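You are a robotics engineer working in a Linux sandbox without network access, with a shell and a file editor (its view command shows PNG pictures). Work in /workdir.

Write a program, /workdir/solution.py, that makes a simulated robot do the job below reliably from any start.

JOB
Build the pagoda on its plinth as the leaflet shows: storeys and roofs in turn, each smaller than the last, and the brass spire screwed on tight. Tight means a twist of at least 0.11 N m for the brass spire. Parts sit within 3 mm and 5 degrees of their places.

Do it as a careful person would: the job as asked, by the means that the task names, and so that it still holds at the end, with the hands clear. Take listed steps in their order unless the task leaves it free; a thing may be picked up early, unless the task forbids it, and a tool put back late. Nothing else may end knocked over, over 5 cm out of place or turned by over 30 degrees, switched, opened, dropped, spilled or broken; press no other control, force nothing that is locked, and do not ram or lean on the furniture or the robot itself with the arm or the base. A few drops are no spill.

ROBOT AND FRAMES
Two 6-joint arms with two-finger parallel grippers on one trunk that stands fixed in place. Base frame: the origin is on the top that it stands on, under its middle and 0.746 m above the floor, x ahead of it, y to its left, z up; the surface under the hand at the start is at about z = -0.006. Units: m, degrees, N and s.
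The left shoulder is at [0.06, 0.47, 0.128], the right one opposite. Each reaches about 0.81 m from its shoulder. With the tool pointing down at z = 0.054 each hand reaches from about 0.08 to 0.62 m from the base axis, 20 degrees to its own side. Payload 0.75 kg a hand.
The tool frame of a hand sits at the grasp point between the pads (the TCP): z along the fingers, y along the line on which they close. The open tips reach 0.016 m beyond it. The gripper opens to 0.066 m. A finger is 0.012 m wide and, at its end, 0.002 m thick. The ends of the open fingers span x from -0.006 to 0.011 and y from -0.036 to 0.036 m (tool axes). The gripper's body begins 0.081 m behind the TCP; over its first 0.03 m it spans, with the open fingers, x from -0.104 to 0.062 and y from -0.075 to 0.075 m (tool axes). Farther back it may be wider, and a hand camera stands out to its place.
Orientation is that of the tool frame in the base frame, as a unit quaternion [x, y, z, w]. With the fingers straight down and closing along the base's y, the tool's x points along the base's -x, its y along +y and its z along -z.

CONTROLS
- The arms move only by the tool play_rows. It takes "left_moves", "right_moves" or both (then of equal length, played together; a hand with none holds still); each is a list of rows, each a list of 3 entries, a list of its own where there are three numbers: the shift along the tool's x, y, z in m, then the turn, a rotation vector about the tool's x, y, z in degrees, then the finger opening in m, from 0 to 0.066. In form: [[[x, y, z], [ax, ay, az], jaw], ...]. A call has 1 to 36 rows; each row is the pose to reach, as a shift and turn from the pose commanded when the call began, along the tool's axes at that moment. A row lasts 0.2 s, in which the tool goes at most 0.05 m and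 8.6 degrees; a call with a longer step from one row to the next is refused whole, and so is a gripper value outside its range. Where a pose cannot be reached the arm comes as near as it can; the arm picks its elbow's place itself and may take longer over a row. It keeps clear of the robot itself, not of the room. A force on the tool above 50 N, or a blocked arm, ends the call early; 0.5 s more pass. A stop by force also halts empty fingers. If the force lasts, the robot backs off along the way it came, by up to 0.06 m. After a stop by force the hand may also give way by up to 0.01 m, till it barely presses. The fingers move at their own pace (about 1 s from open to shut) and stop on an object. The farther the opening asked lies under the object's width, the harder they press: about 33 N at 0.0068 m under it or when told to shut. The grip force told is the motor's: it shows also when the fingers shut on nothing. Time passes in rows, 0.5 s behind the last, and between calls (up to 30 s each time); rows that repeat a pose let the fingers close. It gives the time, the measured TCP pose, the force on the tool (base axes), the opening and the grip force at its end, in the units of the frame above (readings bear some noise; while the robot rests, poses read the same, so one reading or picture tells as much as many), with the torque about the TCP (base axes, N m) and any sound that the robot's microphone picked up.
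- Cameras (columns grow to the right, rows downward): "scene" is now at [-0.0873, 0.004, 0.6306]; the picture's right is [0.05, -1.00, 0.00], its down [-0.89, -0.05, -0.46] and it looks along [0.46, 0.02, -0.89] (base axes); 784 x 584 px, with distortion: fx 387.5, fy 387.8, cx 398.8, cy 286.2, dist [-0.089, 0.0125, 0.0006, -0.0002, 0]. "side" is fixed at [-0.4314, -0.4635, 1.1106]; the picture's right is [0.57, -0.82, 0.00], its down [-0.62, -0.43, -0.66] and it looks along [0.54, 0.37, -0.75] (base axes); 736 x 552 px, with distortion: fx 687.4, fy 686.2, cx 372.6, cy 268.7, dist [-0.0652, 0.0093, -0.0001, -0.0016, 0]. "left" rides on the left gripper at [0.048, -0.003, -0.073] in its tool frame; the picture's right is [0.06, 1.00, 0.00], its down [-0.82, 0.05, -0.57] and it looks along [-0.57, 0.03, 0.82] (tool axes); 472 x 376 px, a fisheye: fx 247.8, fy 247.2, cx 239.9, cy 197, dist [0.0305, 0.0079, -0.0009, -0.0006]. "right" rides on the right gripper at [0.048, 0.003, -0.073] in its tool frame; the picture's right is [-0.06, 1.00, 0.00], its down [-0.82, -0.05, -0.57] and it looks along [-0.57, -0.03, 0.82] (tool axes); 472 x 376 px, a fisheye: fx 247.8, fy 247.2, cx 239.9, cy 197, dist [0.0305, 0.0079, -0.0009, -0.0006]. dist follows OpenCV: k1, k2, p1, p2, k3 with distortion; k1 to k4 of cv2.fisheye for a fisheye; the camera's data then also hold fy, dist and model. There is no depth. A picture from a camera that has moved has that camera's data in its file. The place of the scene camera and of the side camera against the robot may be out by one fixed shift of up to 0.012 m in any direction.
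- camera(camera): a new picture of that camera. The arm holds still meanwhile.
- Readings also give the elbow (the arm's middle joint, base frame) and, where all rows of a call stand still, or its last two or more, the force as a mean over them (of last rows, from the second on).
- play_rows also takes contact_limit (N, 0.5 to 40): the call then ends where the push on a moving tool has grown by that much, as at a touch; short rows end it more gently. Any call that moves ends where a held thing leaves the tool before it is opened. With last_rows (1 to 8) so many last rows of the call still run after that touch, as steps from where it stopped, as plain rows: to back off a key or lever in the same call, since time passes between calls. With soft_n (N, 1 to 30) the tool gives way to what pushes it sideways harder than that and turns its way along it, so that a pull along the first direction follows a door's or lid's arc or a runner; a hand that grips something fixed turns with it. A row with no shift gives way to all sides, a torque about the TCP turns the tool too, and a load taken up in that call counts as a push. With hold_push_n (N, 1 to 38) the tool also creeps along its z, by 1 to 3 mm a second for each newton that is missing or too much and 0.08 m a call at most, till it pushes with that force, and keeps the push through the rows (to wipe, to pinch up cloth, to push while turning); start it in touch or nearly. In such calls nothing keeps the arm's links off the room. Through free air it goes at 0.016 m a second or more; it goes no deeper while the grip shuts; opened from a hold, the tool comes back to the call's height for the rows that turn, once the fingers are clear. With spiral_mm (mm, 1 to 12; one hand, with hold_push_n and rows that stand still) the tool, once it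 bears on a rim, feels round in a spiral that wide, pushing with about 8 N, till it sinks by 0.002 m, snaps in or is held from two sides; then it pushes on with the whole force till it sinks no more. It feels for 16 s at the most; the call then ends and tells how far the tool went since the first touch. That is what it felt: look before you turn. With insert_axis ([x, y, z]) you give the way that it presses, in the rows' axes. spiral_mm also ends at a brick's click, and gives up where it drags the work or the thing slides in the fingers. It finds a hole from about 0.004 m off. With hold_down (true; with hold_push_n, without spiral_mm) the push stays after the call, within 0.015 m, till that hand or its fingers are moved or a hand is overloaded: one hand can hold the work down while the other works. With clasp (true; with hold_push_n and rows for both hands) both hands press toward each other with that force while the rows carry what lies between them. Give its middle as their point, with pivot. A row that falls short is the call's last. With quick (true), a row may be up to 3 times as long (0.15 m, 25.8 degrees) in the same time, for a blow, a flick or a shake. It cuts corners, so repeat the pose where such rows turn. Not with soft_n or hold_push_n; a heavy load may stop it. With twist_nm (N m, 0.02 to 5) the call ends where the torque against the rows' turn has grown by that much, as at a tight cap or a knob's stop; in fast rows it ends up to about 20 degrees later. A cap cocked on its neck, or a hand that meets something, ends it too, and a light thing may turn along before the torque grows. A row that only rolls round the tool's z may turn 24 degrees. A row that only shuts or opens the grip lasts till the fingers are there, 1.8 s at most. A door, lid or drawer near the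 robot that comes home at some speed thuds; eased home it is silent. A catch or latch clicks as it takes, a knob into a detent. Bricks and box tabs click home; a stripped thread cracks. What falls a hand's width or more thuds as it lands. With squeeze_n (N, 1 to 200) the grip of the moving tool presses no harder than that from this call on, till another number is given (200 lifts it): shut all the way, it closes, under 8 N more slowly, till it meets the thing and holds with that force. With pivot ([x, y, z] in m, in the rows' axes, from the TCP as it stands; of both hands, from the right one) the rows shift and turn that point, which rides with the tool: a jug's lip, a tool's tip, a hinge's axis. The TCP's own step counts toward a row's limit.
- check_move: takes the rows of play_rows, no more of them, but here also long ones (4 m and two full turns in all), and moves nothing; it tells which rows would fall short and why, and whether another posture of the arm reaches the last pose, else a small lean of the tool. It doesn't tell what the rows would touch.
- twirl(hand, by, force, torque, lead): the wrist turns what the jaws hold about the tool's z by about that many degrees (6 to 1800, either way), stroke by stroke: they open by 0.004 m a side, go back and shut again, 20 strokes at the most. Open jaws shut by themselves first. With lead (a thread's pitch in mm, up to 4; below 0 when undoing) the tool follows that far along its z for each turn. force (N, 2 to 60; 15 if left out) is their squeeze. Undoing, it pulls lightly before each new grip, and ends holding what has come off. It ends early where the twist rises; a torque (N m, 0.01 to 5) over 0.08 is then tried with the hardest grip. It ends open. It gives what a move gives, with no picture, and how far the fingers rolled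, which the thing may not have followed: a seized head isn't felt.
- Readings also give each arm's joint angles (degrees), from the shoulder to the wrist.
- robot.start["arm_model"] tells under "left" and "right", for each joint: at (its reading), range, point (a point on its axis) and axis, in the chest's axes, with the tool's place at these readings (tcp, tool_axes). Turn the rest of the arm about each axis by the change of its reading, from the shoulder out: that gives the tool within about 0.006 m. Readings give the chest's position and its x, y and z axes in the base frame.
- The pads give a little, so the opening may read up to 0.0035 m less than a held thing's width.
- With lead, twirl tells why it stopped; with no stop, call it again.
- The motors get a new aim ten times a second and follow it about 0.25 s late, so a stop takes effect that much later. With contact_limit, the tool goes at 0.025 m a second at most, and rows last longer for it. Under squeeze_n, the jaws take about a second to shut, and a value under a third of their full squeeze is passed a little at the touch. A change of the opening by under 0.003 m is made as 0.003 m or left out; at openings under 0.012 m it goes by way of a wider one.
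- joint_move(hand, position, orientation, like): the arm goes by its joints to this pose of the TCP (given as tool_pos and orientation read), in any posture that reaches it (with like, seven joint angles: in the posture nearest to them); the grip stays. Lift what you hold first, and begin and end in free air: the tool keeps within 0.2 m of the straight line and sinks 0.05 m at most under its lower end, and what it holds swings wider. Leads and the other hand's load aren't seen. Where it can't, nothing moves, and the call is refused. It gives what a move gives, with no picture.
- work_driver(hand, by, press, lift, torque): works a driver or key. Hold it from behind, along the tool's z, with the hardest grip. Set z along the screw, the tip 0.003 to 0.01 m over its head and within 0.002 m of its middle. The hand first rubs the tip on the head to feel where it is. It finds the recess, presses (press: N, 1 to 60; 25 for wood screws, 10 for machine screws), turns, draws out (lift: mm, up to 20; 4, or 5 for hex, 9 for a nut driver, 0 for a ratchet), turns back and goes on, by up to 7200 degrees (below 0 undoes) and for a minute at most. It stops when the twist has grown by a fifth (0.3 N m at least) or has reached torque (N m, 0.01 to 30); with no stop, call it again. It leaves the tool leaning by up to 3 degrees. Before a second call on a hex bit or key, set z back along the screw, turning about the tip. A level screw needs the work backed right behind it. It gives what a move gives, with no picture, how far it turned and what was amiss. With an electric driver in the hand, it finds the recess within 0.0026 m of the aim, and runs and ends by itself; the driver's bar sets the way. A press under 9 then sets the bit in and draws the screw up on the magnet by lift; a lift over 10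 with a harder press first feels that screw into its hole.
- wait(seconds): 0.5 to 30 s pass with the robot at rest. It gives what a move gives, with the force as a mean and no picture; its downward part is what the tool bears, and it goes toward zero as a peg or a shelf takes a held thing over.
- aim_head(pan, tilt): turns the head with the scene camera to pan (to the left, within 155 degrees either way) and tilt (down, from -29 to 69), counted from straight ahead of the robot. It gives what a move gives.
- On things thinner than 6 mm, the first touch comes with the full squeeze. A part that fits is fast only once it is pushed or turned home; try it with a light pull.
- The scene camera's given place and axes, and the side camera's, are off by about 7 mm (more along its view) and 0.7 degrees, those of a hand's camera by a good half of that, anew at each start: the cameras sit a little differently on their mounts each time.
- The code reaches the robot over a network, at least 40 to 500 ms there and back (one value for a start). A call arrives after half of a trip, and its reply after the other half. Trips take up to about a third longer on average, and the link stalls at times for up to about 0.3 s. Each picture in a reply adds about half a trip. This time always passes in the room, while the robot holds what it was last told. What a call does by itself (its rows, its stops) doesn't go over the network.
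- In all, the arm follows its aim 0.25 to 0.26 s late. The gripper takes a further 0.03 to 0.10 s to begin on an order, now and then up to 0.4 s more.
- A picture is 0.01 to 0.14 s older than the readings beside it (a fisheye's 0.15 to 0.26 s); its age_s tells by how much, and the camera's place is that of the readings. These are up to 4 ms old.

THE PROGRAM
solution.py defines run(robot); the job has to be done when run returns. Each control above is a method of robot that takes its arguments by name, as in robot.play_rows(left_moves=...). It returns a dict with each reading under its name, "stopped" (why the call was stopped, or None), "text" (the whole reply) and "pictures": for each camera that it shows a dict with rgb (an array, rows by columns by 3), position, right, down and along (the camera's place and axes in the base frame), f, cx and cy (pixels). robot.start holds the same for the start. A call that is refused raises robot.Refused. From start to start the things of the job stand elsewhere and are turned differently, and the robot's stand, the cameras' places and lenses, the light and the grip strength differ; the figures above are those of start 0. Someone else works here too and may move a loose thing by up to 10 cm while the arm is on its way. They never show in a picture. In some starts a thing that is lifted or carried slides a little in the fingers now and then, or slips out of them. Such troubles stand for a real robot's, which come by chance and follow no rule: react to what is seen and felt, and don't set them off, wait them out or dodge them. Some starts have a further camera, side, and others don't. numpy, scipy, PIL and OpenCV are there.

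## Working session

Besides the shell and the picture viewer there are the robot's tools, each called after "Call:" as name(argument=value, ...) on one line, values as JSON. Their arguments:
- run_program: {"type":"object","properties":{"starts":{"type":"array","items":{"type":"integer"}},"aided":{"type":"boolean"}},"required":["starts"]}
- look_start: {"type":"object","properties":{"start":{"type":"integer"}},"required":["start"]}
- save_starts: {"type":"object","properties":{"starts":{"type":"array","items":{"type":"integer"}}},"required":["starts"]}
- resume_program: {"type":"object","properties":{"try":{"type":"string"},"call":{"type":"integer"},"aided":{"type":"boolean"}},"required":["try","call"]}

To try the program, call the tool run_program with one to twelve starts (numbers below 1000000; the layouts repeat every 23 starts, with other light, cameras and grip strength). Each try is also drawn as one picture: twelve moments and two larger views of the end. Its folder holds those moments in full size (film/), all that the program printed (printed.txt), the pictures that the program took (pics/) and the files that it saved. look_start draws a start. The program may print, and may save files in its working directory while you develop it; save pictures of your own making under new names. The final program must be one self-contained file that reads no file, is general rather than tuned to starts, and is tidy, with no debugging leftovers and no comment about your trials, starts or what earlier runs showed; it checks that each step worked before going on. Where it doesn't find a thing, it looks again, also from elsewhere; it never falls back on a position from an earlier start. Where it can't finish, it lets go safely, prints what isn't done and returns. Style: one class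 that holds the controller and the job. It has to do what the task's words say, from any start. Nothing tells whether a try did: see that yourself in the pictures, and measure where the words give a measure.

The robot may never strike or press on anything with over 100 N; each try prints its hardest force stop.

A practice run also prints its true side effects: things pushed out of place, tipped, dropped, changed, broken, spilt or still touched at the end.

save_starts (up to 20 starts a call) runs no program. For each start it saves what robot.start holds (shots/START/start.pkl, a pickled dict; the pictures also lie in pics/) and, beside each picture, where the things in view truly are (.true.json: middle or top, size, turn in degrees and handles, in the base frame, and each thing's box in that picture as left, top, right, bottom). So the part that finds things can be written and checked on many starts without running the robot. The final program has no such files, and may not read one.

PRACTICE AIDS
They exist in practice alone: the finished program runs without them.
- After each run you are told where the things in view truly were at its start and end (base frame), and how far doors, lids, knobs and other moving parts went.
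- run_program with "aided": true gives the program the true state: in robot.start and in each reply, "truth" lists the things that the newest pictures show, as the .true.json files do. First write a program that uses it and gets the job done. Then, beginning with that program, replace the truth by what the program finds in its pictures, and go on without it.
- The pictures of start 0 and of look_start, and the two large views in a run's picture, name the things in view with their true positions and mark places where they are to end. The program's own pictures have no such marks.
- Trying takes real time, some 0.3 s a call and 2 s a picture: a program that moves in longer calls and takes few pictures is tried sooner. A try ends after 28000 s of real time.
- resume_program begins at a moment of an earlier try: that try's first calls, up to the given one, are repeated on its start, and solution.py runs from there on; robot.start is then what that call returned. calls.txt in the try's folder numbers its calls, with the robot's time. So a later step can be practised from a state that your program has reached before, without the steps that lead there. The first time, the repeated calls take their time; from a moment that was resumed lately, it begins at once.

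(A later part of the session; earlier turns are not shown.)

```bash
cd /workdir && cat src/c3.py src/e5.py src/dev.py src/x0.py; cat t55.py t56.py; cat ed.py
```

```text
    def recover(self):
        """Leave both hands empty and open."""
        for hand, load in self.held.items():
            if self.holds(hand):
                self.set_aside(hand)
            elif load:
                self.fallen[load.k], self.held[hand] = self.tool(hand), None
            if self.jaw[hand] < OPEN:
                self.fingers(hand, OPEN)

    def set_aside(self, hand):
        """Put the held part down on the handiest free spot."""
        load = self.held[hand]
        if apart(self.tool(hand) @ load.pose, self.level(load.k))[0] < 0.025:
            self.shift(hand, -0.02 * DOWN)
        self.survey([])
        for face in PARTS[load.k].faces:
            spot = None if setting(load, face) is None else self.best_spot(load, face, self.tool(hand)[:3, 3])
            if spot is not None:
                return self.put_down(hand, spot)
        raise RuntimeError(f'no spot on the table suits the {PARTS[load.k].name}')

    def advance(self):
        """Do the next step of the job; tells whether all is done."""
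        self.recover()
        if self.head is None:
            self.calibrate()
        elif len(self.stack) < SPIRE:
            self.add(len(self.stack))
        elif len(self.stack) == SPIRE:
            self.crown()
        elif not self.screwed:
            self.screw()
        elif self.inspect() < min(0.8 + 0.03 * len(self.tops), 1):
            return True
        else:
            self.straighten()
        return False

    def attempt(self, step):
        """The result of a step, or None if it went wrong."""
        try:
            return bool(step())
        except (RuntimeError, ValueError, LookupError, self.robot.Refused) as trouble:
            print(f'Trouble: {trouble}')
            self.troubles += 1
            return None

    def build(self):
        for _ in range(60):
            done = self.attempt(self.advance)
            if done or self.troubles > 15:
                break
        self.attempt(self.recover)
        self.attempt(self.park)
        missing = [f'the {part.name} is not set' for part in PARTS[len(self.stack):]]
        if not self.screwed or self.torque < ENOUGH:
            missing.append('the spire is not tight')
        if self.screwed and not done:
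            missing.append('the tower may be twisted')
        if missing:
            print('Not done: ' + ', '.join(missing) + '.')
        else:
            print(f'The pagoda is built; the twist on the spire read {self.torque:.2f} N m.')


def run(robot):
    Builder(robot).build()
def MAIN(b):
    h=b.nearer_hand();yaw,pitch,swing=b.stance(h,.012);b.reach_top(h,yaw,pitch)
    for push in (14,10,18,6):
        b.swivel(h,yaw+min(swing,40),-3,18,quick=True)
        hh=b.see_top(h);p0=DEV.truth[NAMES[0]]['yaw'];r0=DEV.truth[NAMES[8]]['yaw']
        b.clasp_top(h,.0035,.023);out=[]
        for i in range(13):
            b.swivel(h,b.clasp.yaw-3,push,1.6,twist_nm=.14)
            M=-np.array(b.reply[h+'_moment'])@b.tool(h)[:3,2];z=(b.tool(h)-b.seat@spire_grip(0,pitch))[2,3]*1e3
            out.append('%.2f/%.1f/%.0f'%(M,z+2.1,b.push(h)))
            if M>.3 or z<-1.5: break
        f=b.reply[h+'_finger_force'];b.swivel(h,b.clasp.yaw,0);b.unclasp(h);b.see_top(h)
        builtins.print(push,'grip',f,*out,'| roof',DEV.truth[NAMES[8]]['yaw']-r0,'plinth',DEV.truth[NAMES[0]]['yaw']-p0)

import time, traceback, os
from PIL import Image
DEV=SimpleNamespace(calls=0,views=[],truth={},n=0,b=None,log=[])
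class Counting:
    def __init__(s,r): s.r=r;s.start=r.start;s.Refused=r.Refused
    def __getattr__(s,name):
        def call(**kw):
            r=getattr(s.r,name)(**kw);DEV.calls+=1
            for t in r.get('truth') or (): DEV.truth[t['name']]=t
            if 'time' in r: DEV.t=r['time']
            if name!='camera':
                DEV.log.append((DEV.calls,name,kw,{k:v for k,v in r.items() if k not in('pictures','truth')}))
                if r['stopped'] or 'sound' in r: say('   !',name,(r['stopped'] or '')[:70],r.get('sound'))
            return r
        return call
def flush():
    for v in DEV.views:
        sc=2 if v.fisheye else 1.5
        im=cv2.resize((255*(v.rgb/255.)**.7).astype(np.uint8),None,fx=sc,fy=sc,interpolation=cv2.INTER_CUBIC)
        e=cv2.resize(v.hidden.astype(np.uint8),im.shape[1::-1]);im[(e>0)&(cv2.erode(e,np.ones((3,3)))==0)]=(0,0,255)
        for i,(o,s) in enumerate(v.marks):
            for u,w in o: cv2.circle(im,(int(round((u+.5)*sc-.5)),int(round((w+.5)*sc-.5))),1,[(0,255,0),(0,255,255),(255,0,255)][i%3],-1)
        cv2.putText(im,v.tag+' '+' '.join('%.2f'%s for o,s in v.marks[:5]),(5,20),0,.7,(255,255,0),2)
        Image.fromarray(im).save('v%s.jpg'%v.tag,quality=85)
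    DEV.views=[]
DEV.depth=0
def marking(fn):
    def g(view,*a,**k):
        DEV.depth+=1
        try: f=fn(view,*a,**k)
        finally: DEV.depth-=1
        if DEV.depth==0 and hasattr(view,'marks'):
            for x in (f.values() if isinstance(f,dict) else [f]):
                if x.rim is not None: view.marks.append((project(view,carry(x.pose,x.rim.points)),x.score))
        return f
    return g
fit,search,find_parts=marking(fit),marking(search),marking(find_parts)
def wrap(name,after=None,before=None):
    fn=getattr(Builder,name,None)
    if fn is None: return
    def g(s,*a,**k):
        if before: before(s,*a,**k)
        r=fn(s,*a,**k)
        if after: after(s,r,*a,**k)
        return r
    setattr(Builder,name,g)
def a_look(s,v,cam):
    flush();v.marks=[];v.tag='%03d%s'%(DEV.calls,cam[0]);DEV.views.append(v)
    DEV.log.append((DEV.calls,'look',cam,snapshot(s),dict(DEV.truth)))
def snapshot(s):
    import copy
    return copy.deepcopy({k:v for k,v in vars(s).items() if k not in('robot','floor','reply')})
import builtins
def say(*a):
    with open('log.txt','a') as f: builtins.print(DEV.calls,*a,file=f)
def print(*a,**k): say(*a);builtins.print(DEV.calls,' '.join(map(str,a))[:110],flush=True)
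def tru(k): return truepose(DEV.truth[NAMES[k]]) if NAMES[k] in DEV.truth else None
def rel(k):
    if tru(k) is None or tru(k-1) is None: return ''
    return 'true %s tilt %s'%(show(quartered(inv(tru(k-1)@pose((0,0,PARTS[k-1].rise)))@tru(k),I4))[[0,1,2,5]].round(1),DEV.truth[NAMES[k]]['tilt']) if k<9 else 'true %s yaw %s tilt %s roof %s %s plinth %s'%(((np.array(DEV.truth[NAMES[9]]['centre'])-tru(8)[:3,3]-(0,0,.0555))*1e3).round(),DEV.truth[NAMES[9]]['yaw'],DEV.truth[NAMES[9]]['tilt'],DEV.truth[NAMES[8]]['yaw'],DEV.truth[NAMES[8]]['tilt'],DEV.truth[NAMES[0]]['yaw'])
def scores(): return ' '.join('%.2f'%m[1] for m in DEV.views[-1].marks) if DEV.views else ''
wrap('look',a_look)
wrap('survey',lambda s,r,n:say('survey',sorted(s.places),(s.places[0][:3,3]*1e3).round(),DEV.truth.get(NAMES[0],{}).get('centre'),DEV.truth.get(NAMES[0],{}).get('yaw')))
wrap('locate',lambda s,r,h,k,first,*a:say(' locate',h,k,'moved %.1f'%(r*1e3),scores(),'trim',np.degrees(s.trim[h]).round(1) if first else ''))
wrap('check_hold',lambda s,r,h:VERBOSE and say(' hold',scores(),show(turn('y',180)@quartered(s.held[h].pose,turn('y',180))).round(1),'gap',s.gap[h]))
wrap('sight',lambda s,r,h,v,g,guess,*a,**k:say(' tower',h,'%.2f'%r.score,show(inv(guess)@v.pose@r.pose).round(1),np.degrees(s.trim[h]).round(1)) if g[0][0] is PARTS[0].shape else 0)
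wrap('offset',lambda s,r,h,*a,**k:say(' offset',scores(),show(quartered(r,I4)).round(1),rel(s.held[h].k),s.reply[h+'_wrist_force']))
wrap('pick',before=lambda s,g:say('pick',g.hand,g.k,g.yaw,g.pitch,'%.2f'%g.ease,np.degrees(solve(g.hand,s.places[g.k]@g.hold)).round(),'at',s.places[g.k][:3,3],s.places[g.k][2,:3],'t',DEV.t))
wrap('find_fallen',lambda s,r,v,k,*a:say('fallen',k,r,' '.join('%.2f'%m[1] for m in v.marks[-5:])))
wrap('caught',lambda s,r,*a:say('caught',r))
wrap('put_down',before=lambda s,h,spot,*a,**k:say('put',h,spot[:3,3]))
wrap('spire_offset',lambda s,r,h,*a,**k:say(' spire',scores(),(r[:3,3]*1e3).round(1),np.degrees(r[:2,2]).round(1),rel(9),s.reply[h+'_wrist_force'],s.reply[h+'_moment']))
wrap('stance',lambda s,r,*a:say('stance',a,r))
def yaws(): return [round((DEV.truth[NAMES[k]]['yaw']-DEV.truth[NAMES[0]]['yaw']+45)%90-45) for k in range(1,9) if NAMES[k] in DEV.truth]
wrap('see_top',lambda s,r,h,*a:say(' top',scores(),'h %.1f'%(r*1e3),(s.seat[:3,3]*1e3).round(1),'%.1f'%heading(s.seat),rel(9),'t',DEV.t))
wrap('swivel',lambda s,r,h,yaw,push,*a,**k:say('  swivel %.1f'%s.clasp.yaw,push,((carry(s.tool(h),(0,0,.0105))-carry(s.clasp.axis@spire_grip(0,s.clasp.pitch),(0,0,.0105)))*1e3).round(1),'M %.2f'%(-np.array(s.reply[h+'_moment'])@s.tool(h)[:3,2]),s.reply[h+'_wrist_force'],s.gap[h]) if VERBOSE or abs(s.reply[h+'_moment'][2])>.13 else 0)
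wrap('inspect',lambda s,r:say('inspect %.2f'%r,(s.tops[-1]-s.tops[0])[:2]*1e3,(tru(8)-tru(0))[:2,3]*1e3 if tru(8) is not None else '',scores(),np.array([heading(T) for T in s.stack[1:9]]).round(1),yaws(),rel(9)))
wrap('lower',lambda s,r,h,*a,**k:say(' lower',r,s.reply[h+'_wrist_force']))
wrap('place',lambda s,r,*a:say(' placed',rel(len(s.stack)-1)))
wrap('approach',lambda s,r,h,goal,point=(0,0,.016),*a,**k:say('  approach',((carry(s.tool(h),point)-carry(goal,point))*1e3).round(1)) if VERBOSE else 0)
def checkpoint(s,*a,**k):
    pickle.dump(({k:v for k,v in vars(s).items() if k!='robot'},DEV.calls),open('state%d.pkl'%DEV.calls,'wb'))
for n in ('add','crown','mount_spire','screw','straighten','inspect'): wrap(n,before=checkpoint)
def run(robot):
    for t in robot.start.get('truth') or (): DEV.truth[t['name']]=t
    DEV.t=0
    b=Builder(Counting(robot))
    try:
        if RESUME:
            st,DEV.calls=pickle.load(open(RESUME,'rb'));vars(b).update(st);Builder.calibrate=lambda s:None
        MAIN(b)
    except SystemExit: checkpoint(b)
    except Exception: traceback.print_exc(file=__import__('sys').stdout)
    finally:
        flush();pickle.dump(DEV.log,open('log.pkl','wb'));say('end',DEV.t)
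VERBOSE=False;RESUME=None;MAIN=lambda b:b.build()

import pickle
np.set_printoptions(suppress=True,linewidth=200,precision=2)
NAMES=['pagoda plinth']+[n+' pagoda '+k for n in ('largest','second largest','second smallest','smallest') for k in ('storey','roof')]+['brass spire']
def truepose(t):
    if 'spire' in t['name']: return pose(t['centre'])@turn('z',t['yaw'])@turn('y',t['tilt'])@pose((0,0,-.0275))
    return pose([*t['centre'][:2],t['foot_top_z'][0]])@turn('z',t['yaw'])
def toolof(r,h): return pose(r[h+'_tool_pos'],Rotation.from_quat(r[h+'_orientation']).as_matrix())
def show(T):
    x=untwist(T); return np.r_[x[:3]*1e3,np.degrees(x[3:])]
I4=np.eye(4)
import re,sys,glob
for f in sorted(sum([glob.glob(f'runs/{a}_*/log.txt') for a in sys.argv[1:]],[])):
    s=open(f).read()
    if ' inspect' not in s: continue
    s=s[:s.index(' inspect')]
    T=[[float(x) for x in m] for m in re.findall(r' top .* h ([-\d.]+) .* true \[.* ([-\d.]+)\] yaw ([-\d.]+) .* roof ([-\d.]+)',s)]
    if not T: continue
    sw=int(re.findall(r'stance .* (\d+)\)\n',s)[-1])
    tot=0
    for a,b in zip(T,T[1:]):
        d=-((b[2]-b[3])-(a[2]-a[3]));tot+=(d+20)%360-20
    print(f[5:-8],'h0',T[0][0],T[0][1],'h1',T[-1][0],T[-1][1],'turns %.2f'%(tot/360),'rel',(T[-1][2]-T[-1][3])%360,end=' | \n')
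import re,sys,glob
for f in sorted(sum([glob.glob(f'runs/{a}_*/log.txt') for a in sys.argv[1:]],[])):
    s=open(f).read()
    if ' inspect' not in s: continue
    s=s[:s.index(' inspect')]
    parts=re.split(r'\n(?=\d+  top )',s);p=parts[-2]
    h=float(re.search(r' h ([-\d.]+)',p).group(1))
    S=re.findall(r'swivel ([-\d.]+) 22 \[.* ([-\d.]+) *\] M ([-\d.]+) .* ([\d.]+)',p)
    pitch=re.findall(r'stance .* (\d+), \d+\)\n',s)[-1]
    if S: print(f[5:-8],'pitch',pitch,'h',h,'sink',S[-1][1],'clear %.1f'%(2.1+max(h,0)+float(S[-1][1])),'gap',S[-1][3],' '.join('%d:%s'%(float(S[0][0])-float(x[0]),x[2][1:]) for x in S[-9:]))
def sub(f,a,b,n=1):
    f='/workdir/src/'+f+'.py';s=open(f).read();assert a in s,(f,a);open(f,'w').write(s.replace(a,b,n))
def between(f,a,b,new):
    f='/workdir/src/'+f+'.py';s=open(f).read();i=s.index(a);j=s.index(b,i+1) if b else len(s);open(f,'w').write(s[:i]+new+s[j:])
```

```bash
cd /workdir && cat src/c0.py
```

```text
# The job

PARK = {hand: downward((0.3, SHOULDERS[hand][1], 0.28)) for hand in SHOULDERS}
DOWN = np.array([0, 0, -1.0])
TIPS = pose((0.0045, 0, 0.0169))  # The ends of the pads in the tool's axes.
STICTION = np.radians([0.35, 0.65, 0.45, 0.15, 0.15, 0.15])  # How far a command leads a joint before that moves.
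SNUG, ENOUGH, TIGHT = 0.16, 0.2, 0.3  # Twists on the spire as they read (N m), with the wrist's friction in them.
LEAD = 0.001  # The pitch of the spire's thread.
PLAY = 2.9  # Degrees that a part can turn either way on its peg.
NOTHING = (np.zeros((0, 3)), np.zeros(0))  # No balls to keep clear of.

def grip(k, yaw, pitch):
    """Tool pose in a part's axes, with the pads' ends on its middle."""
    if k == SPIRE:
        return spire_grip(yaw, pitch)
    depth = PARTS[k].tips + 0.005 * min(abs(np.sin(np.radians(pitch))), 0.6)
    ahead = 0.005 / max(np.cos(np.radians(pitch)), 0.8)
    return downward((0, 0, depth + 0.005), yaw, pitch) @ pose((0, 0, ahead)) @ inv(TIPS)

def spire_grip(yaw, pitch):
    """Tool pose in the spire's axes: its foot is at the pads' middle from the side, on the wrist's axis from above."""
    if abs(pitch) > 45:
        return downward((0, 0, 0.009), yaw, pitch) @ pose((-0.0045, 0, -0.0124))
    return downward((0, 0, 0.0085 + 0.008 * np.sin(np.radians(pitch))), yaw, pitch) @ pose((0, 0, -0.0105))

def opening(k):
    return min(OPEN, PARTS[k].width + 0.018)

def way_out(k, T, tool):
    """The shift that takes the fingers from a grip on the part at T to just over it."""
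    up = unit(tool[:3, 1] * (DOWN @ tool[:3, 1]) - DOWN)
    corners = carry(T, lattice(PARTS[k].width / 2, PARTS[k].width, (0, PARTS[k].rise)))
    return up * (0.02 if k == SPIRE else ((corners - (tool @ TIPS)[:3, 3]) @ up).max() + 0.006)

def lies(T):
    return T[2, 2] < 0.7

def leaning(T):
    """The rotation vector that lays a square part flat on its nearest face."""
    axis = T[:3, np.abs(T[2, :3]).argmax()]
    return unit(np.cross(DOWN, axis * np.sign(axis[2]))) * np.arccos(min(abs(axis[2]), 1))

def settled(k, T, limit=8):
    """The nearest pose in which a part rests on a level top, unless it leans by more degrees than limit."""
    if k == SPIRE:
        resting = turn('z', np.degrees(np.arctan2(T[1, 2], T[0, 2]))) @ LYING if lies(T) else upright(T)
    else:
        resting = twist(np.r_[0, 0, 0, leaning(T)]) @ T if np.linalg.norm(leaning(T)) < np.radians(limit) else T
    return pose(carry(T, (0, 0, 0.009)) - 0.009 * resting[:3, 2], resting[:3, :3])

def setting(grasp, face):
    """The pose on a spot from which a gripped part settles on this face; None if the hand cannot tip that far."""
    face = np.copysign(face, grasp.pitch)
    lean = grasp.pitch - face - np.clip(grasp.pitch - face, -40, 53)
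    if abs(lean) > (10 if face else 25):
        return None
    T = turn('y', face + lean) @ turn('z', -grasp.yaw)
    return lifted(T, -carry(T, PARTS[grasp.k].shape.edges[:, 0])[:, 2].min())

class Builder:
    """Stacks the pagoda with both arms, steering each move by the cameras."""

    def __init__(self, robot):
        self.robot = robot
        self.read, self.gap, self.aim, self.mount = {}, {}, {}, {}
        self.jaw = dict.fromkeys(SHOULDERS, OPEN)
        self.held = dict.fromkeys(SHOULDERS)
        self.trim = {hand: np.zeros(6) for hand in SHOULDERS}
        self.unsure = {hand: np.diag(np.radians([1.3, 0.9, 1.1, 2.5, 2.5, 2.5]) ** 2) for hand in SHOULDERS}
        self.places, self.stack = {}, [np.eye(4)]
        self.fallen, self.missed, self.shunned = {}, [], []
        self.table, self.leaflet, self.floor = 0.0, None, None
        self.head, self.head_fix, self.seat, self.home = None, np.eye(4), None, None
        self.clasp, self.screwed, self.torque, self.tops = None, False, 0.0, []
        self.troubles = 0
        self.note(robot.start)

    # Moving the arms

    def note(self, reply):
        for hand in SHOULDERS:
            if hand + '_tool_pos' in reply:
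                self.read[hand] = solve(hand, read_pose(reply, hand), reached=True)
                self.gap[hand] = reply[hand + '_finger_gap']
        self.reply = reply
        return reply

    def tool(self, hand):
        """Where the tool truly is: its reading, with the joints' learnt offsets."""
        return forward(hand, self.read[hand] + self.trim[hand])

    def push(self, hand):
        """How hard the tool seems to bear down; the joints' friction shows in it too."""
        return self.reply[hand + '_wrist_force'][2]

    def joints(self, hand, T):
        return solve(hand, T) - self.trim[hand]

    def command(self, hand, q):
        """Command joint angles outright, whereas rows count from the last command; tells whether the arm went there."""
        T = forward(hand, np.clip(q, *STOPS))
        try:
            self.note(self.robot.joint_move(hand=hand, position=T[:3, 3].tolist(),
                                            orientation=Rotation.from_matrix(T[:3, :3]).as_quat().tolist(),
                                            like=list(self.reply[hand + '_joint angles'])))
        except self.robot.Refused:
            return False
        self.aim[hand] = self.read[hand] if self.reply['stopped'] else solve(hand, T)
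        return True

    def reset(self, hand):
        """Go up a little to a command that is known exactly."""
        if not self.held[hand] and self.jaw[hand] < OPEN:
            self.jaw[hand] = OPEN
            self.note(self.robot.play_rows(**{hand + '_moves': [[[0, 0, 0], [0, 0, 0], OPEN]] * 2}))
        q = self.read[hand]
        straight = lifted(forward(hand, q), 0.02)
        ways = [solve(hand, straight)] * bool(slack(hand, straight) > -3) + [q - np.radians([0, 3, 0, 0, 0, 0])]
        if not any(self.command(hand, way) for way in ways):
            self.aim[hand] = q - droop(hand, q)

    def follow(self, hand, path, **options):
        """Command these joint angles, one a row; tells whether a stop on torque ended that."""
        if not np.isfinite(path).all():
            raise RuntimeError(f'the {hand} arm is at the end of its reach')
        path = np.clip(path, *STOPS)
        for at in range(0, len(path), 20):
            back = inv(forward(hand, self.aim[hand]))
            steps = [untwist(back @ T) for T in forward(hand, path[at:at + 20])]
            rows = [[step[:3].tolist(), np.degrees(step[3:]).tolist(), float(self.jaw[hand])] for step in steps]
            reply = self.note(self.robot.play_rows(**{hand + '_moves': rows}, **options))
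            self.aim[hand] = path[at:at + 20][-1]
            if 'torque grew' in (reply['stopped'] or ''):
                self.aim[hand] = self.read[hand]
                return True
            if reply['stopped'] or any('out of reach' in key for key in reply):
                self.reset(hand)
                raise RuntimeError(f'the {hand} arm stopped short: {reply["stopped"] or "out of reach"}')
        return False

    def play(self, hand, stops, jaw=None, stride=0.04, rest=1):
        """Go through these joint angles one after the other."""
        self.jaw[hand] = self.jaw[hand] if jaw is None else jaw
        path = [self.aim[hand]]
        for q in stops:
            path += list(line(hand, path[-1], q, stride)) + [q] * rest
        self.follow(hand, path[1:])

    def fingers(self, hand, jaw):
        self.play(hand, [self.aim[hand]], jaw, rest=2)

    def shift(self, hand, step, onward=False):
        """Move the tool straight by step; unless that goes onward, take up the friction of joints that turn back."""
        change = self.joints(hand, pose(step) @ self.tool(hand)) - self.read[hand]
        if not np.isfinite(change).all():
            raise RuntimeError(f'the {hand} arm is at the end of its reach')
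        slip = self.aim[hand] + droop(hand, self.read[hand]) - self.read[hand]
        turning = (slip * change < 0) & (np.abs(change) > 0.5 * STICTION)
        free = 0 if onward else turning * np.sign(change) * 1.6 * STICTION
        self.play(hand, [self.aim[hand] + free + change * share for share in (0.1, 0.4, 0.7, 1, 1)], rest=0)

    def approach(self, hand, goal, point=(0, 0, 0.016), within=0.0009):
        """Settle on goal from above, with each joint's friction taken up the way that it goes on downward."""
        q = self.joints(hand, goal)
        trend = self.joints(hand, lifted(goal, -0.008)) - q
        if not np.isfinite(trend).all():
            raise RuntimeError(f'the {hand} arm cannot reach its goal')
        way = np.sign(trend)
        lead, now = way * STICTION - droop(hand, q), self.aim[hand] - self.read[hand]
        if np.abs(now - lead).max() < np.radians(0.7) and apart(goal, self.tool(hand))[0] < 0.012:
            lead = np.r_[now[:3], lead[3:]]
        for attempt in range(6):
            back = q + lead - trend - way * (2 * STICTION + np.radians(0.25))
            down = [q + lead - trend * share for share in (0.6, 0.25, 0, 0)]
            self.play(hand, [back, back] + down, rest=0, stride=0.025)
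            miss = carry(goal, point) - carry(self.tool(hand), point)
            if np.linalg.norm(miss * (1, 1, 0.5)) < within * (1 + 0.1 * attempt):
                break
            lead = lead + (q - self.read[hand]) * (0.9, 0.9, 0.9, 0.5, 0.5, 0.5) / (1 + 0.5 * attempt)
        return way * STICTION

    # Keeping clear

    def next_seat(self):
        """Where the next part belongs, in the plinth's axes."""
        return self.stack[-1] @ pose((0, 0, PARTS[len(self.stack) - 1].rise))

    def level(self, k):
        """Base-frame pose of a built part, or of the seat for the next one."""
        return self.places[0] @ (self.stack[k] if k < len(self.stack) else self.next_seat())

    def poses(self, without=()):
        poses = {**self.places, **{k: self.level(k) for k in range(len(self.stack)) if 0 in self.places}}
        return {k: T for k, T in poses.items() if k not in without}

    def fixtures(self):
        return FIXED + [self.leaflet] if self.leaflet else FIXED

    def things(self, without=()):
        return [b for k, T in self.poses(without).items() for b in part_boxes(k, T)]

    def balls(self, hand, tools=None, gap=OPEN):
        tools, load = self.tool(hand) if tools is None else tools, self.held[hand]
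        centres, radii = arm_balls(hand, tools, load.width if load else gap)
        if load:
            points = carry_each(tools, carry(load.pose, part_balls(load.k)))
            centres, radii = np.concatenate([centres, points], -2), np.r_[radii, [0.008] * points.shape[-2]]
        return centres, radii

    def room(self, hand, tools, without=(), gap=OPEN, other=None, low=False):
        """The least distance of arm and load from anything at each tool pose; with low, fingers may near the table."""
        centres, radii = self.balls(hand, np.asarray(tools), gap)
        gaps = clearance(self.fixtures() + [HEAD] + self.things(without), centres, radii).min(-1)
        gaps[..., UPPER_ARM] = 1
        height = centres[..., 2] - radii - self.table
        height[..., :8] += low
        height[..., UPPER_ARM.stop:] += low
        gaps = np.minimum(gaps, height)
        far, sizes = self.balls(OTHER[hand]) if other is None else other
        if len(far):
            between = (np.linalg.norm(centres[..., None, :] - far, axis=-1) - sizes).min(-1) - radii
            gaps = np.minimum(gaps, between - 0.02)
        return np.nan_to_num(gaps.min(-1), nan=-1)

    def berth(self, hand, tools, without=()):
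        """The least distance of the arm behind its fingers from the tower, which a touch on an eave would topple."""
        hull = [box(self.level(k), PARTS[k].half, PARTS[k].half, 0.03)
                for k in range(2, len(self.stack), 2) if k not in without]
        centres, radii = arm_balls(hand, tools)
        return clearance(hull, centres[..., 8:, :], radii[8:]).min((-2, -1)) if hull else 1

    def travel(self, hand, goal):
        """Take the cheapest way to goal that keeps clear of everything known."""
        ends = [self.read[hand] + self.trim[hand], solve(hand, goal)]
        if not np.isfinite(ends).all():
            raise RuntimeError(f'the {hand} arm cannot reach its goal')
        nodes = list(ends)
        for T in forward(hand, ends):
            inward = unit((SHOULDERS[hand] - T[:3, 3]) * (1, 1, 0))
            nodes += [solve(hand, pose(pull * inward - rise * DOWN) @ T) for rise in (0, 0.03, 0.07, 0.13, 0.2, 0.28)
                      for pull in (0, 0.08, 0.18) if rise or pull]
            nodes += [solve(hand, pose(side * np.cross(T[:3, 1], DOWN) - 0.02 * DOWN) @ T) for side in (-0.07, 0.07)]
        for share in (0, 0.5, 1):
            middle = ends[0] + share * (ends[1] - ends[0])
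            for out, z in ((0.25, 0.2), (0.25, 0.38), (0.4, 0.15), (0.4, 0.33)):
                q = solve(hand, downward(SHOULDERS[hand] * (1, 1, 0) + (out, 0, z)))
                nodes.append(np.r_[middle[0], q[1:5], middle[5]])
        nodes = np.array(ends + [np.clip(q, LOWEST, HIGHEST) for q in nodes[2:] if np.isfinite(q).all()])
        tools = forward(hand, nodes)[:, :3, 3]
        cost = np.linalg.norm(tools[:, None] - tools, axis=-1) + 0.1 * np.abs(nodes[:, None] - nodes).max(-1) + 0.05
        least, fresh, limit = {}, True, min(0.004, *self.room(hand, forward(hand, ends)) - 0.003)
        while fresh:
            before, route = dijkstra(cost, indices=0, return_predecessors=True)[1], [1]
            while route[0]:
                route.insert(0, before[route[0]])
            legs = list(zip(route, route[1:]))
            fresh = [leg for leg in legs if leg not in least]
            for a, b in fresh:
                gaps = self.room(hand, forward(hand, line(hand, nodes[a], nodes[b], 0.015)))
                least[a, b] = gaps.min()
                cost[a, b] += 0.1 * np.sum(np.maximum(1 - gaps / 0.035, 0) ** 3) + 5 * (gaps.min() < limit)
        if min(least[leg] for leg in legs) < limit:
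            raise RuntimeError(f'no free way for the {hand} arm')
        stops, here = nodes[route[1:]] - self.trim[hand], self.read[hand] - droop(hand, self.read[hand])
        if np.any(np.abs(self.aim[hand] - here) > STICTION + np.radians(0.5)):  # Rows can fall a little short untold.
            self.command(hand, here)
        self.play(hand, stops - droop(hand, stops), stride=0.03 if self.held[hand] else 0.04)

    def park(self, hands=SHOULDERS):
        for hand in sorted(hands, key=lambda hand: -self.tool(hand)[2, 3]):
            if apart(self.tool(hand), PARK[hand])[0] > 0.04:
                self.travel(hand, PARK[hand])

    # Seeing

    def look(self, camera):
        view = make_view(self.robot.camera(camera=camera)['pictures'][camera])
        if camera in self.mount:
            view.pose = self.tool(camera) @ self.mount[camera]
            view.hidden = finger_mask(view, self.mount[camera], self.gap[camera])
        elif camera == 'scene':
            view.pose = view.pose @ self.head_fix
            view.known = cover(view, self.fixtures())
            for hand in SHOULDERS:
                view.hidden |= cover(view, (), *self.balls(hand))
        return view

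    def calibrate(self):
        """Find how the three cameras sit: the hands' by their fingers, the head's by the arms' base plates."""
        for hand in SHOULDERS:
            self.reset(hand)
            self.fingers(hand, OPEN)
            views = []
            for T in (downward(PARK[hand][:3, 3] + (0.06, -0.3 * SHOULDERS[hand][1], 0), 0, -15), PARK[hand]):
                self.travel(hand, T)
                views.append(self.look(hand))
            self.mount[hand] = find_mount(views, inv(forward(hand, self.read[hand])) @ views[-1].pose)
        self.turn_head(0, 62)
        view = self.look('scene')
        view.hidden |= cover(view, FIXED[2:])
        lever = np.eye(6)
        lever[:3, 3:] = np.cross(view.pose[:3, 3], np.eye(3)).T
        shifts = lattice(0.032, 0.004, np.arange(-0.032, 0.033, 0.008))
        doubt = lever @ spread(0.012, 0.012, 0.6, 0.6) @ lever.T
        plates = search(view, PLATES, [turn('z', a) for a in (-1, 0, 1)], shifts, doubt)
        if plates.score > 0.5:
            self.head_fix = inv(plates.pose @ view.pose)

    def turn_head(self, pan, tilt):
        if self.head != (pan, tilt):
            self.note(self.robot.aim_head(pan=pan, tilt=tilt))
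            self.head = (pan, tilt)

    def built(self):
        """The built parts as a group in the plinth's axes."""
        return [(PARTS[k].shape, T) for k, T in enumerate(self.stack)]

    def survey(self, needed):
        """Note all that the head sees on the table, and search for those needed parts that it misses."""
        self.park()
        seen, views = {}, []
        for direction in ((0, 62), (30, 58), (-30, 58), (0, 45)):
            self.turn_head(*direction)
            view = self.look('scene')
            if self.leaflet is None:
                self.leaflet = find_leaflet(view, self.table)
                view.known = cover(view, self.fixtures())
            if len(self.stack) > 1 and not views:
                self.follow_tower(view)
                self.recount(view)
            loose = list(range(len(self.stack), SPIRE + 1)) + [0] * (len(self.stack) == 1)
            view.known |= cover(view, self.things(loose))
            fits = find_parts(view, [k for k in loose if k not in seen], (0.25, 0, self.table), 0.62)
            if self.floor is None and len(fits) > 3:
                self.table = float(np.median([(view.pose @ f.pose)[2, 3] for k, f in fits.items() if k != SPIRE]))
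            if not views:
                self.floor = top_view(view, (0.25, 0, self.table), 0.62)
            for k, found in fits.items():
                T, eye = view.pose @ found.pose, view.pose[:3, 3]
                if k in self.places and (k == SPIRE or k in self.fallen) and apart(T, self.places[k])[0] < 0.055:
                    T = self.places[k]
                elif k != SPIRE:
                    T = pose(eye + (T[:3, 3] - eye) * (self.table - eye[2]) / (T[2, 3] - eye[2]), upright(T)[:3, :3])
                if self.credible(k, T):
                    seen[k] = T
            self.places.update(seen)
            if all(k in self.places for k in (needed if views else loose)):
                return
            views.append(view)
        for k in needed:
            if k not in self.places and not any(self.find_fallen(view, k, (0.25, 0), 0.62) for view in views):
                self.sweep(k)

    def credible(self, k, T):
        """Whether a part can stand there on the table: clear of the plinth, and not where it was sought in vain."""
        beside = np.abs((inv(self.places[0]) @ T)[:2, 3]).max() - PARTS[0].half if k and 0 in self.places else 1
        return beside > PARTS[k].half / 2 and not any(k == j and apart(T, vain)[0] < 0.012 for j, vain in self.missed)

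    def lose(self, k):
        """Forget where a part is, so that it is sought anew, on any face."""
        self.fallen[k] = self.places.pop(k)
        self.missed.append((k, self.fallen[k]))

    def neighbours(self, view, k, place):
        """The other parts round a place, as bodies in a camera's frame."""
        return [(PARTS[j].shape, inv(view.pose) @ T) for j, T in self.poses([k]).items()
                if np.linalg.norm(T[:2, 3] - place[:2]) < 0.14]

    def find_fallen(self, view, k, centre, span):
        """Look for a storey or roof that has tumbled, on the table or on the tower; tells whether it is there."""
        if not 0 < k < SPIRE:
            return False
        view.known |= cover(view, self.things([k]))
        places = [T[:3, 3] - 0.022 * DOWN for T in spots(view, PARTS[k].stuff, np.r_[centre, self.table], span, 4)]
        if 0 in self.places:
            places.append(self.level(len(self.stack))[:3, 3] - 0.022 * DOWN)
        fits = [find_tumbled(view, k, place, self.neighbours(view, k, place)) for place in places]
        fits = [found for found in fits if found.score > 0.5 and found.support > 50 and coloured(view, k, found.pose)]
        if fits:
            self.places[k] = self.fallen[k] = settled(k, view.pose @ max(fits, key=evidence).pose)
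        return bool(fits)

    def follow_tower(self, view):
        """Find the tower again in the head's picture, also if it has been pushed."""
        for span, step, yaws in ((0.01, 0.002, [0]), (0.12, 0.004, range(-40, 41, 10))):
            guesses = [self.places[0] @ turn('z', yaw) for yaw in yaws]
            found = search(view, self.built(), guesses, lattice(span, step), spread(0.004, 0.002, 0.5, 3))
            if found.score > 0.5:
                T = upright(view.pose @ found.pose)
                T[2, 3] = self.table
                self.places[0] = T
                return

    def see_level(self, view, k, poses):
        """Fit a built part, however it is twisted, in the head's picture, among the others at these poses."""
        others = [(PARTS[j].shape, inv(view.pose) @ T) for j, T in enumerate(poses) if j != k]
        return search(view, alone(k), [self.level(k) @ turn('z', a) for a in range(-30, 31, 3)],
                      lattice(0.004, 0.002), spread(0.002, 0.001, 0.3, 4), others)

    def recount(self, view):
        """Count the top parts as loose again where they no longer stand on the tower."""
        for k in range(min(len(self.stack), SPIRE) - 1, 0, -1):
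            if self.see_level(view, k, [self.level(j) for j in range(len(self.stack))]).score > 0.3:
                return
            self.stack, self.screwed, self.tops = self.stack[:k], False, []

    def sweep(self, k):
        """Search the table for a part with the hands' cameras, from where it was last on."""
        self.missed = []
        last = self.fallen.get(k, pose((0.5, 0, 0)))[:2, 3]
        one_side = (0.5, 0.08), (0.3, 0.2), (0.5, 0.35), (0.1, 0.2), (0.3, 0.55), (-0.08, 0.22)
        centres = [(x, side * y) for side in (1, -1) for x, y in one_side]
        for x, y in sorted(centres + [(0.25, 0), last], key=lambda centre: np.linalg.norm(centre - last)):
            hand = 'left' if y > 0 else 'right'
            tools = np.array([downward((x, y, z), yaw, pitch) @ pose((0, 0, -0.15)) for z in (0, 0.06)
                              for yaw in range(0, 360, 20) for pitch in (15, 35, 50)])
            ease = np.minimum(slack(hand, tools) / 12, self.room(hand, tools, other=NOTHING) / 0.03)
            if ease.max() < 0.5:
                continue
            self.park([OTHER[hand]])
            self.travel(hand, tools[ease.argmax()])
            view = self.look(hand)
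            view.known = cover(view, self.fixtures() + self.things())
            found = find_parts(view, [k], (x, y, self.table), 0.22).get(k)
            if found:
                self.places[k] = settled(k, view.pose @ found.pose)
            if found or self.find_fallen(view, k, (x, y), 0.22):
                self.park()
                return
        raise RuntimeError(f'cannot find the {PARTS[k].name}')

    def sight(self, hand, view, group, guess, span, vague, others=(), learn=False):
        """Fit a group near its guess in a hand's picture; with learn, what differs corrects the joints' offsets."""
        q = self.read[hand] + self.trim[hand]
        moves = forward(hand, q) @ inv(forward(hand, q + 1e-5 * np.eye(6)))
        J = np.stack([untwist(inv(guess) @ move @ guess) for move in moves], 1) / 1e-5
        doubt = J @ self.unsure[hand] @ J.T + vague
        values, axes = np.linalg.eigh(doubt[3:, 3:])
        leans = [np.sqrt(value) * axis for value, axis in zip(values, axes.T) if value > 0.03 ** 2]
        guesses = [guess] + [guess @ twist(np.r_[0, 0, 0, s * lean]) for lean in leans for s in (-1.3, 1.3)]
        shifts = lattice(span, 0.0035, (-0.3 * span, 0, 0.3 * span)) @ facing(guess[:3, 3] - view.pose[:3, 3]).T
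        found = search(view, group, guesses, shifts, doubt, others, keep=3)
        if learn and found.score > 0.4:
            self.learn(hand, J, untwist(inv(guess) @ view.pose @ found.pose), vague + 3 * found.doubt)
            view.pose = self.tool(hand) @ self.mount[hand]
        return found

    def learn(self, hand, J, miss, noise):
        total = inv(J @ self.unsure[hand] @ J.T + noise)
        if miss @ total @ miss < 30:
            gain = self.unsure[hand] @ J.T @ total
            self.trim[hand] = self.trim[hand] + gain @ miss
            self.unsure[hand] = self.unsure[hand] - gain @ J @ self.unsure[hand] + np.eye(6) * np.radians(0.12) ** 2

    def locate(self, hand, k, first):
        """Find a loose part with the hand's camera, also where it has been moved to; tells how far that is."""
        view, group, guess = self.look(hand), alone(k), self.places[k]
        fallen, middle = k in self.fallen and k != SPIRE, carry(guess, (0, 0, 0.015))
        others = self.neighbours(view, k, middle) if fallen else []
        if k == SPIRE:
            fits = [find_spire(view, np.r_[middle[:2], self.table], 0.036 if first else 0.01)]
        else:
            vague = spread(0.005, 0.004, 0.5 + 3 * fallen, 2) if first else spread(0.003, 0.003, 0.5 + fallen, 1)
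            span = 0.035 if first else 0.007
            fits = [self.sight(hand, view, group, guess, span, vague, others, learn=first and not fallen)]
        if fits[0].score < 0.5:
            view.known = cover(view, self.things([k]))
            fits += find_parts(view, [k], np.r_[middle[:2], self.table], 0.16).values()
        if first and k != SPIRE and (fallen or fits[-1].score < 0.45):
            fits.append(find_tumbled(view, k, middle, others))
        found = max(fits, key=evidence)
        if found.score < PARTS[k].sure:
            self.lose(k)
            raise RuntimeError(f'the {PARTS[k].name} is not where it was')
        self.places[k] = quartered(settled(k, view.pose @ found.pose), guess)
        if np.linalg.norm((guess - self.places[k])[2, :3]) > 0.3:
            self.fallen[k] = guess
            raise RuntimeError(f'the {PARTS[k].name} rests another way')
        return apart(guess, self.places[k])[0]
```

```bash
cd /workdir && cat src/k0.py; diff src_045/c2.py src/c2.py; cat lib.py rows.py
```

```text
# The arms

SHOULDERS = {'left': np.array([0.06, 0.47, 0.1278]), 'right': np.array([0.06, -0.47, 0.1278])}
OTHER = {'left': 'right', 'right': 'left'}
UPPER, CRANK, FORE, HAND = np.hypot(0.3, 0.06), np.arctan2(0.06, 0.3), 0.3, 0.1998
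LOWEST, HIGHEST = np.radians([[-168, -98, 24, -165, 18, -168], [168, 65, 170, 165, 122, 168]])
STOPS = np.radians([[-174, -103, 17, -174, 5, -174], [174, 69, 177, 174, 125, 174]])
STIFFNESS = np.array([43, 265, 227, 78, 37, 10.4])

def forward(hand, q):
    """Tool poses of joint angles (any number of them)."""
    q = np.asarray(q)
    T = pose(SHOULDERS[hand])
    for j, (a, b), link in zip(range(6), [(0, 1), (2, 0), (2, 0), (0, 1), (2, 0), (0, 1)],
                               [(0, 0, 0), (0.06, 0, 0.3), (0, 0, FORE), (0, 0, 0), (0, 0, 0), (0, 0, HAND)]):
        joint = np.tile(np.eye(4), q.shape[:-1] + (1, 1))
        joint[..., a, a] = joint[..., b, b] = np.cos(q[..., j])
        joint[..., b, a], joint[..., a, b] = np.sin(q[..., j]), -np.sin(q[..., j])
        T = T @ joint @ pose(link)
    return T

def solve(hand, T, reached=False):
    """Joint angles of tool poses (any number of them); not a number where the arm is too short, unless it is there."""
    wrist = T[..., :3, 3] - HAND * T[..., :3, 2] - SHOULDERS[hand]
    waist, out = np.arctan2(wrist[..., 1], wrist[..., 0]), np.hypot(wrist[..., 0], wrist[..., 1])
    cosine = ((wrist ** 2).sum(-1) - UPPER ** 2 - FORE ** 2) / (2 * UPPER * FORE)
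    bend = np.arccos(np.minimum(cosine, 0.993) if reached else np.where(np.abs(cosine) <= 1, cosine, np.nan))
    lean = np.arctan2(out, wrist[..., 2]) - np.arctan2(FORE * np.sin(bend), UPPER + FORE * np.cos(bend))
    c, s, ca, sa = np.cos(waist), np.sin(waist), np.cos(lean + bend), np.sin(lean + bend)
    M = np.stack([c * ca, s * ca, -sa, -s, c, 0 * c, c * sa, s * sa, ca], -1).reshape(*c.shape, 3, 3) @ T[..., :3, :3]
    return np.stack([waist, lean - CRANK, bend + CRANK, np.arctan2(M[..., 1, 2], M[..., 0, 2]),
                     np.arccos(np.clip(M[..., 2, 2], -1, 1)), np.arctan2(M[..., 2, 1], -M[..., 2, 0])], -1)

def slack(hand, T, trim=0):
    """Degrees left to the nearest joint limit at each pose; negative out of reach."""
    q = solve(hand, np.asarray(T)) - trim
    return np.nan_to_num(np.degrees(np.minimum(q - LOWEST, HIGHEST - q).min(-1)), nan=-90)

def downward(place, yaw=0, pitch=0):
    """A tool pose with the fingers down, then tipped forward by pitch and turned by yaw."""
    return pose(place) @ turn('z', yaw) @ turn('y', 180 - pitch)

def lifted(T, height):
    return pose((0, 0, height)) @ T

def heading(T):
    """Degrees by which a pose is turned about the vertical."""
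    return np.degrees(np.arctan2(T[1, 0] - T[0, 1], T[0, 0] + T[1, 1]))

def upright(T):
    """The same place and heading, standing level."""
    return pose(T[:3, 3]) @ turn('z', heading(T))

def quartered(T, like):
    """The quarter turn of a square part's pose that is nearest to like."""
    return max((T @ turn('z', a) for a in QUARTERS), key=lambda Q: np.sum(Q[:3, :3] * like[:3, :3]))

def apart(a, b):
    """Distance (m) and angle (degrees) between two poses."""
    step = untwist(inv(a) @ b)
    return np.linalg.norm(step[:3]), np.degrees(np.linalg.norm(step[3:]))

def line(hand, start, end, stride=0.04, swing=7.5):
    """Joint angles from just after start to end, no more than stride (m) and swing (degrees) apart at the tool."""
    tools = forward(hand, np.linspace(start, end, 9))
    steps = np.array([apart(a, b) for a, b in zip(tools, tools[1:])]).max(0) * 8
    return np.linspace(start, end, int(max(steps / (stride, swing))) + 2)[1:]

def droop(hand, q):
    """How far the soft joints typically hang beyond their command."""
    reach = np.linalg.norm((forward(hand, q)[..., :2, 3] - SHOULDERS[hand][:2]), axis=-1)
    return np.radians(np.multiply.outer(reach, [0, 2.1, 0, 0, 0, 0]) + [0, 0, 0.45, 0, 0, 0])

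def bearing(hand, q, push):
    """How far the command has to lie beyond the joints for the tool to bear straight down with this force."""
    rise = np.stack([(forward(hand, q + 1e-5 * e) - forward(hand, q))[..., 2, 3] for e in np.eye(6)], -1) / 1e-5
    return -push * rise / STIFFNESS

def read_pose(reply, hand):
    return pose(reply[hand + '_tool_pos'], Rotation.from_quat(reply[hand + '_orientation']).as_matrix())

def facing(direction):
    """Axes whose z runs along direction."""
    return np.linalg.svd(np.array([direction]))[2][::-1].T
21a22,33
>     def free_spire(self):
>         """If the fingers have no room at the lying spire's foot, carry it off by its shaft; tells whether they did."""
>         up, place = pose((0, 0, 0.022)), self.places[SPIRE]
>         foot, shaft = (max(self.grasps(SPIRE, T, PARTS[SPIRE].pitches, jaw=jaw).values(), key=lambda grasp: grasp.ease)
>                        for T, jaw in ((place, None), (place @ up, 0.023)))
>         if not lies(place) or max(foot.ease, 0) > min(0.2, shaft.ease - 0.05):
>             return False
>         shaft.hold, shaft.width = up @ shaft.hold, 0.014
>         self.pick(shaft)
>         self.set_aside(shaft.hand)
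>         return True
> 
27c39
<         if self.fetch(SPIRE, {(hand, pitch): 1}):
---
>         if not self.free_spire() and self.fetch(SPIRE, {(hand, pitch): 1}):
136c148
<         """Turn the gripped spire on toward the heading end; tells whether it has come tight.
---
>         """Turn the gripped spire on toward the heading end; tells the greatest twist that it took.
138,143c150,156
<         Unless it still runs free, the hand bears down hard, so that the tower does not turn along."""
<         strained = 0
<         while True:
<             torque = -np.array(self.reply[hand + '_moment']) @ forward(hand, self.read[hand])[:3, 2]
<             strained += torque > SNUG
<             self.torque = max(self.torque, float(torque))
---
>         Unless it still runs free, the hand bears down hard, so that the tower does not turn along. The pads then
>         creep down the spire, and the stroke ends before they rub on the roof."""
>         lowest, torques = (self.seat @ spire_grip(0, self.clasp.pitch))[2, 3] - 0.001, [0.0]
>         while self.tool(hand)[2, 3] > lowest:
>             torque = float(-np.array(self.reply[hand + '_moment']) @ forward(hand, self.read[hand])[:3, 2])
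>             torques.append(torque)
>             strained = np.sum(np.greater(torques, SNUG))
145c158
<                 return torque > TIGHT
---
>                 break
147c160
<             more = float(max(TIGHT - torque, 0.14))
---
>             more = max(TIGHT - torque, 0.14)
148a162
>         return max(torques)
151c165,167
<         """Screw the spire down stroke by stroke, until it is tight or takes the whole tower along."""
---
>         """Screw the spire down stroke by stroke, until it is tight or takes the whole tower along.
> 
>         A firm stroke is repeated unless its twist was ample and the spire is plainly down."""
155,158c171,174
<         start, firm, self.torque = self.seat, False, 0.0
<         for _ in range(int(10 * 180 / swing)):
<             self.swivel(hand, yaw if firm else yaw + swing, -3, 18, quick=True)
<             height = np.clip(self.see_top(hand), 0, 0.007)
---
>         start, firm = self.seat, []
>         for _ in range(int(10 * 180 / swing) + 8):
>             self.swivel(hand, yaw + (min(swing, 40) if firm else swing), -3, 18, quick=True)
>             height, self.torque = np.clip(self.see_top(hand), 0, 0.007), max(firm, default=0.0)
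162,163c178,179
<             if firm or heading(inv(start) @ self.seat) < -36:
<                 self.screwed = height < 0.002
---
>             if len(firm) + (self.torque > TIGHT) + (height < 0.0005) > 2 or heading(inv(start) @ self.seat) < -36:
>                 self.screwed = height < (0.002 if len(firm) > 1 else 0.001)
165,166c181,184
<             self.clasp_top(hand, height, PARTS[SPIRE].width)
<             firm = self.stroke(hand, yaw - swing, height > 0.0007 + LEAD * swing / 180)
---
>             free = height > 0.0007 + LEAD * swing / 180
>             self.clasp_top(hand, height + (0 if free else 0.0025), PARTS[SPIRE].width)
>             torque = self.stroke(hand, yaw - swing, free)
>             firm = firm + [torque] if torque > ENOUGH else []
import os
os.environ['OPENBLAS_NUM_THREADS']='1'
for _f in ['v0','v1','v2','v3','k0','k1','CLASS','x0']:
    exec(compile(''.join(open(f).read() for f in sorted(__import__('glob').glob('/workdir/src/'+('c?' if _f=='CLASS' else _f)+'.py'))),_f,'exec'))
import glob,json,sys,time
from PIL import Image
def truth(s):
    th={}
    for f in glob.glob(f'/workdir/shots/{s}/pics/*.true.json'):
        for t in json.load(open(f))['things']: th[t['name']]=t
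    return th
def startof(s): return pickle.load(open(f'/workdir/shots/{s}/start.pkl','rb'))
def loadpic(path):
    d=json.load(open(path.replace('.png','.json')));d['rgb']=np.array(Image.open(path).convert('RGB'));return d
def draw(v,os,scale=2,gam=.7):
    im=cv2.resize((255*(v.rgb/255.)**gam).astype(np.uint8),None,fx=scale,fy=scale,interpolation=cv2.INTER_CUBIC)
    for i,o in enumerate(os):
        for u,w in o: cv2.circle(im,(int(round((u+.5)*scale-.5)),int(round((w+.5)*scale-.5))),int(scale>2.5),[(0,255,0),(0,255,255),(255,0,255)][i%3],-1)
    return im
def looks(run):
    L=[e for e in pickle.load(open(f'/workdir/runs/{run}/log.pkl','rb')) if e[1]=='look']
    F=[f for f in sorted(glob.glob(f'/workdir/runs/{run}/pics/*.png'),key=lambda f:int(os.path.basename(f).split('_')[0])) if not os.path.basename(f).startswith('000')][-len(L):]
    out={}
    for e,f in zip(L,F):
        assert e[2] in f,(e[:3],f)
        out[e[0]]=SimpleNamespace(cam=e[2],state=e[3],truth=e[4],file=f)
    return out
def revive(l):
    import copy
    b=Builder.__new__(Builder);vars(b).update(copy.deepcopy(l.state))
    b.robot=SimpleNamespace(camera=lambda camera:{'pictures':{camera:loadpic(l.file)}})
    return b,b.look(l.cam)
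from lib import *
run,a,b=sys.argv[1],int(sys.argv[2]),int(sys.argv[3])
for e in pickle.load(open(f'/workdir/runs/{run}/log.pkl','rb')):
    if a<=e[0]<=b and e[1]!='look':
        r=e[3];h=e[2].get('hand') or ('left' if 'left_moves' in e[2] else 'right');m=e[2].get(h+'_moves',[[[0,0,0],[0,0,0],0]])
        print(e[0],e[1][:4],h[0],len(m),(np.array(m[-1][0])*1e3).round(1),np.array(m[-1][1]).round(0),m[-1][2],'->',(np.array(r[h+'_tool_pos'])*1e3).round(1),r[h+'_joint angles'],r[h+'_wrist_force'],r[h+'_moment'][2],r[h+'_finger_gap'],(r['stopped'] or '')[:30],*[(k,v) for k,v in r.items() if 'reach' in k])
```

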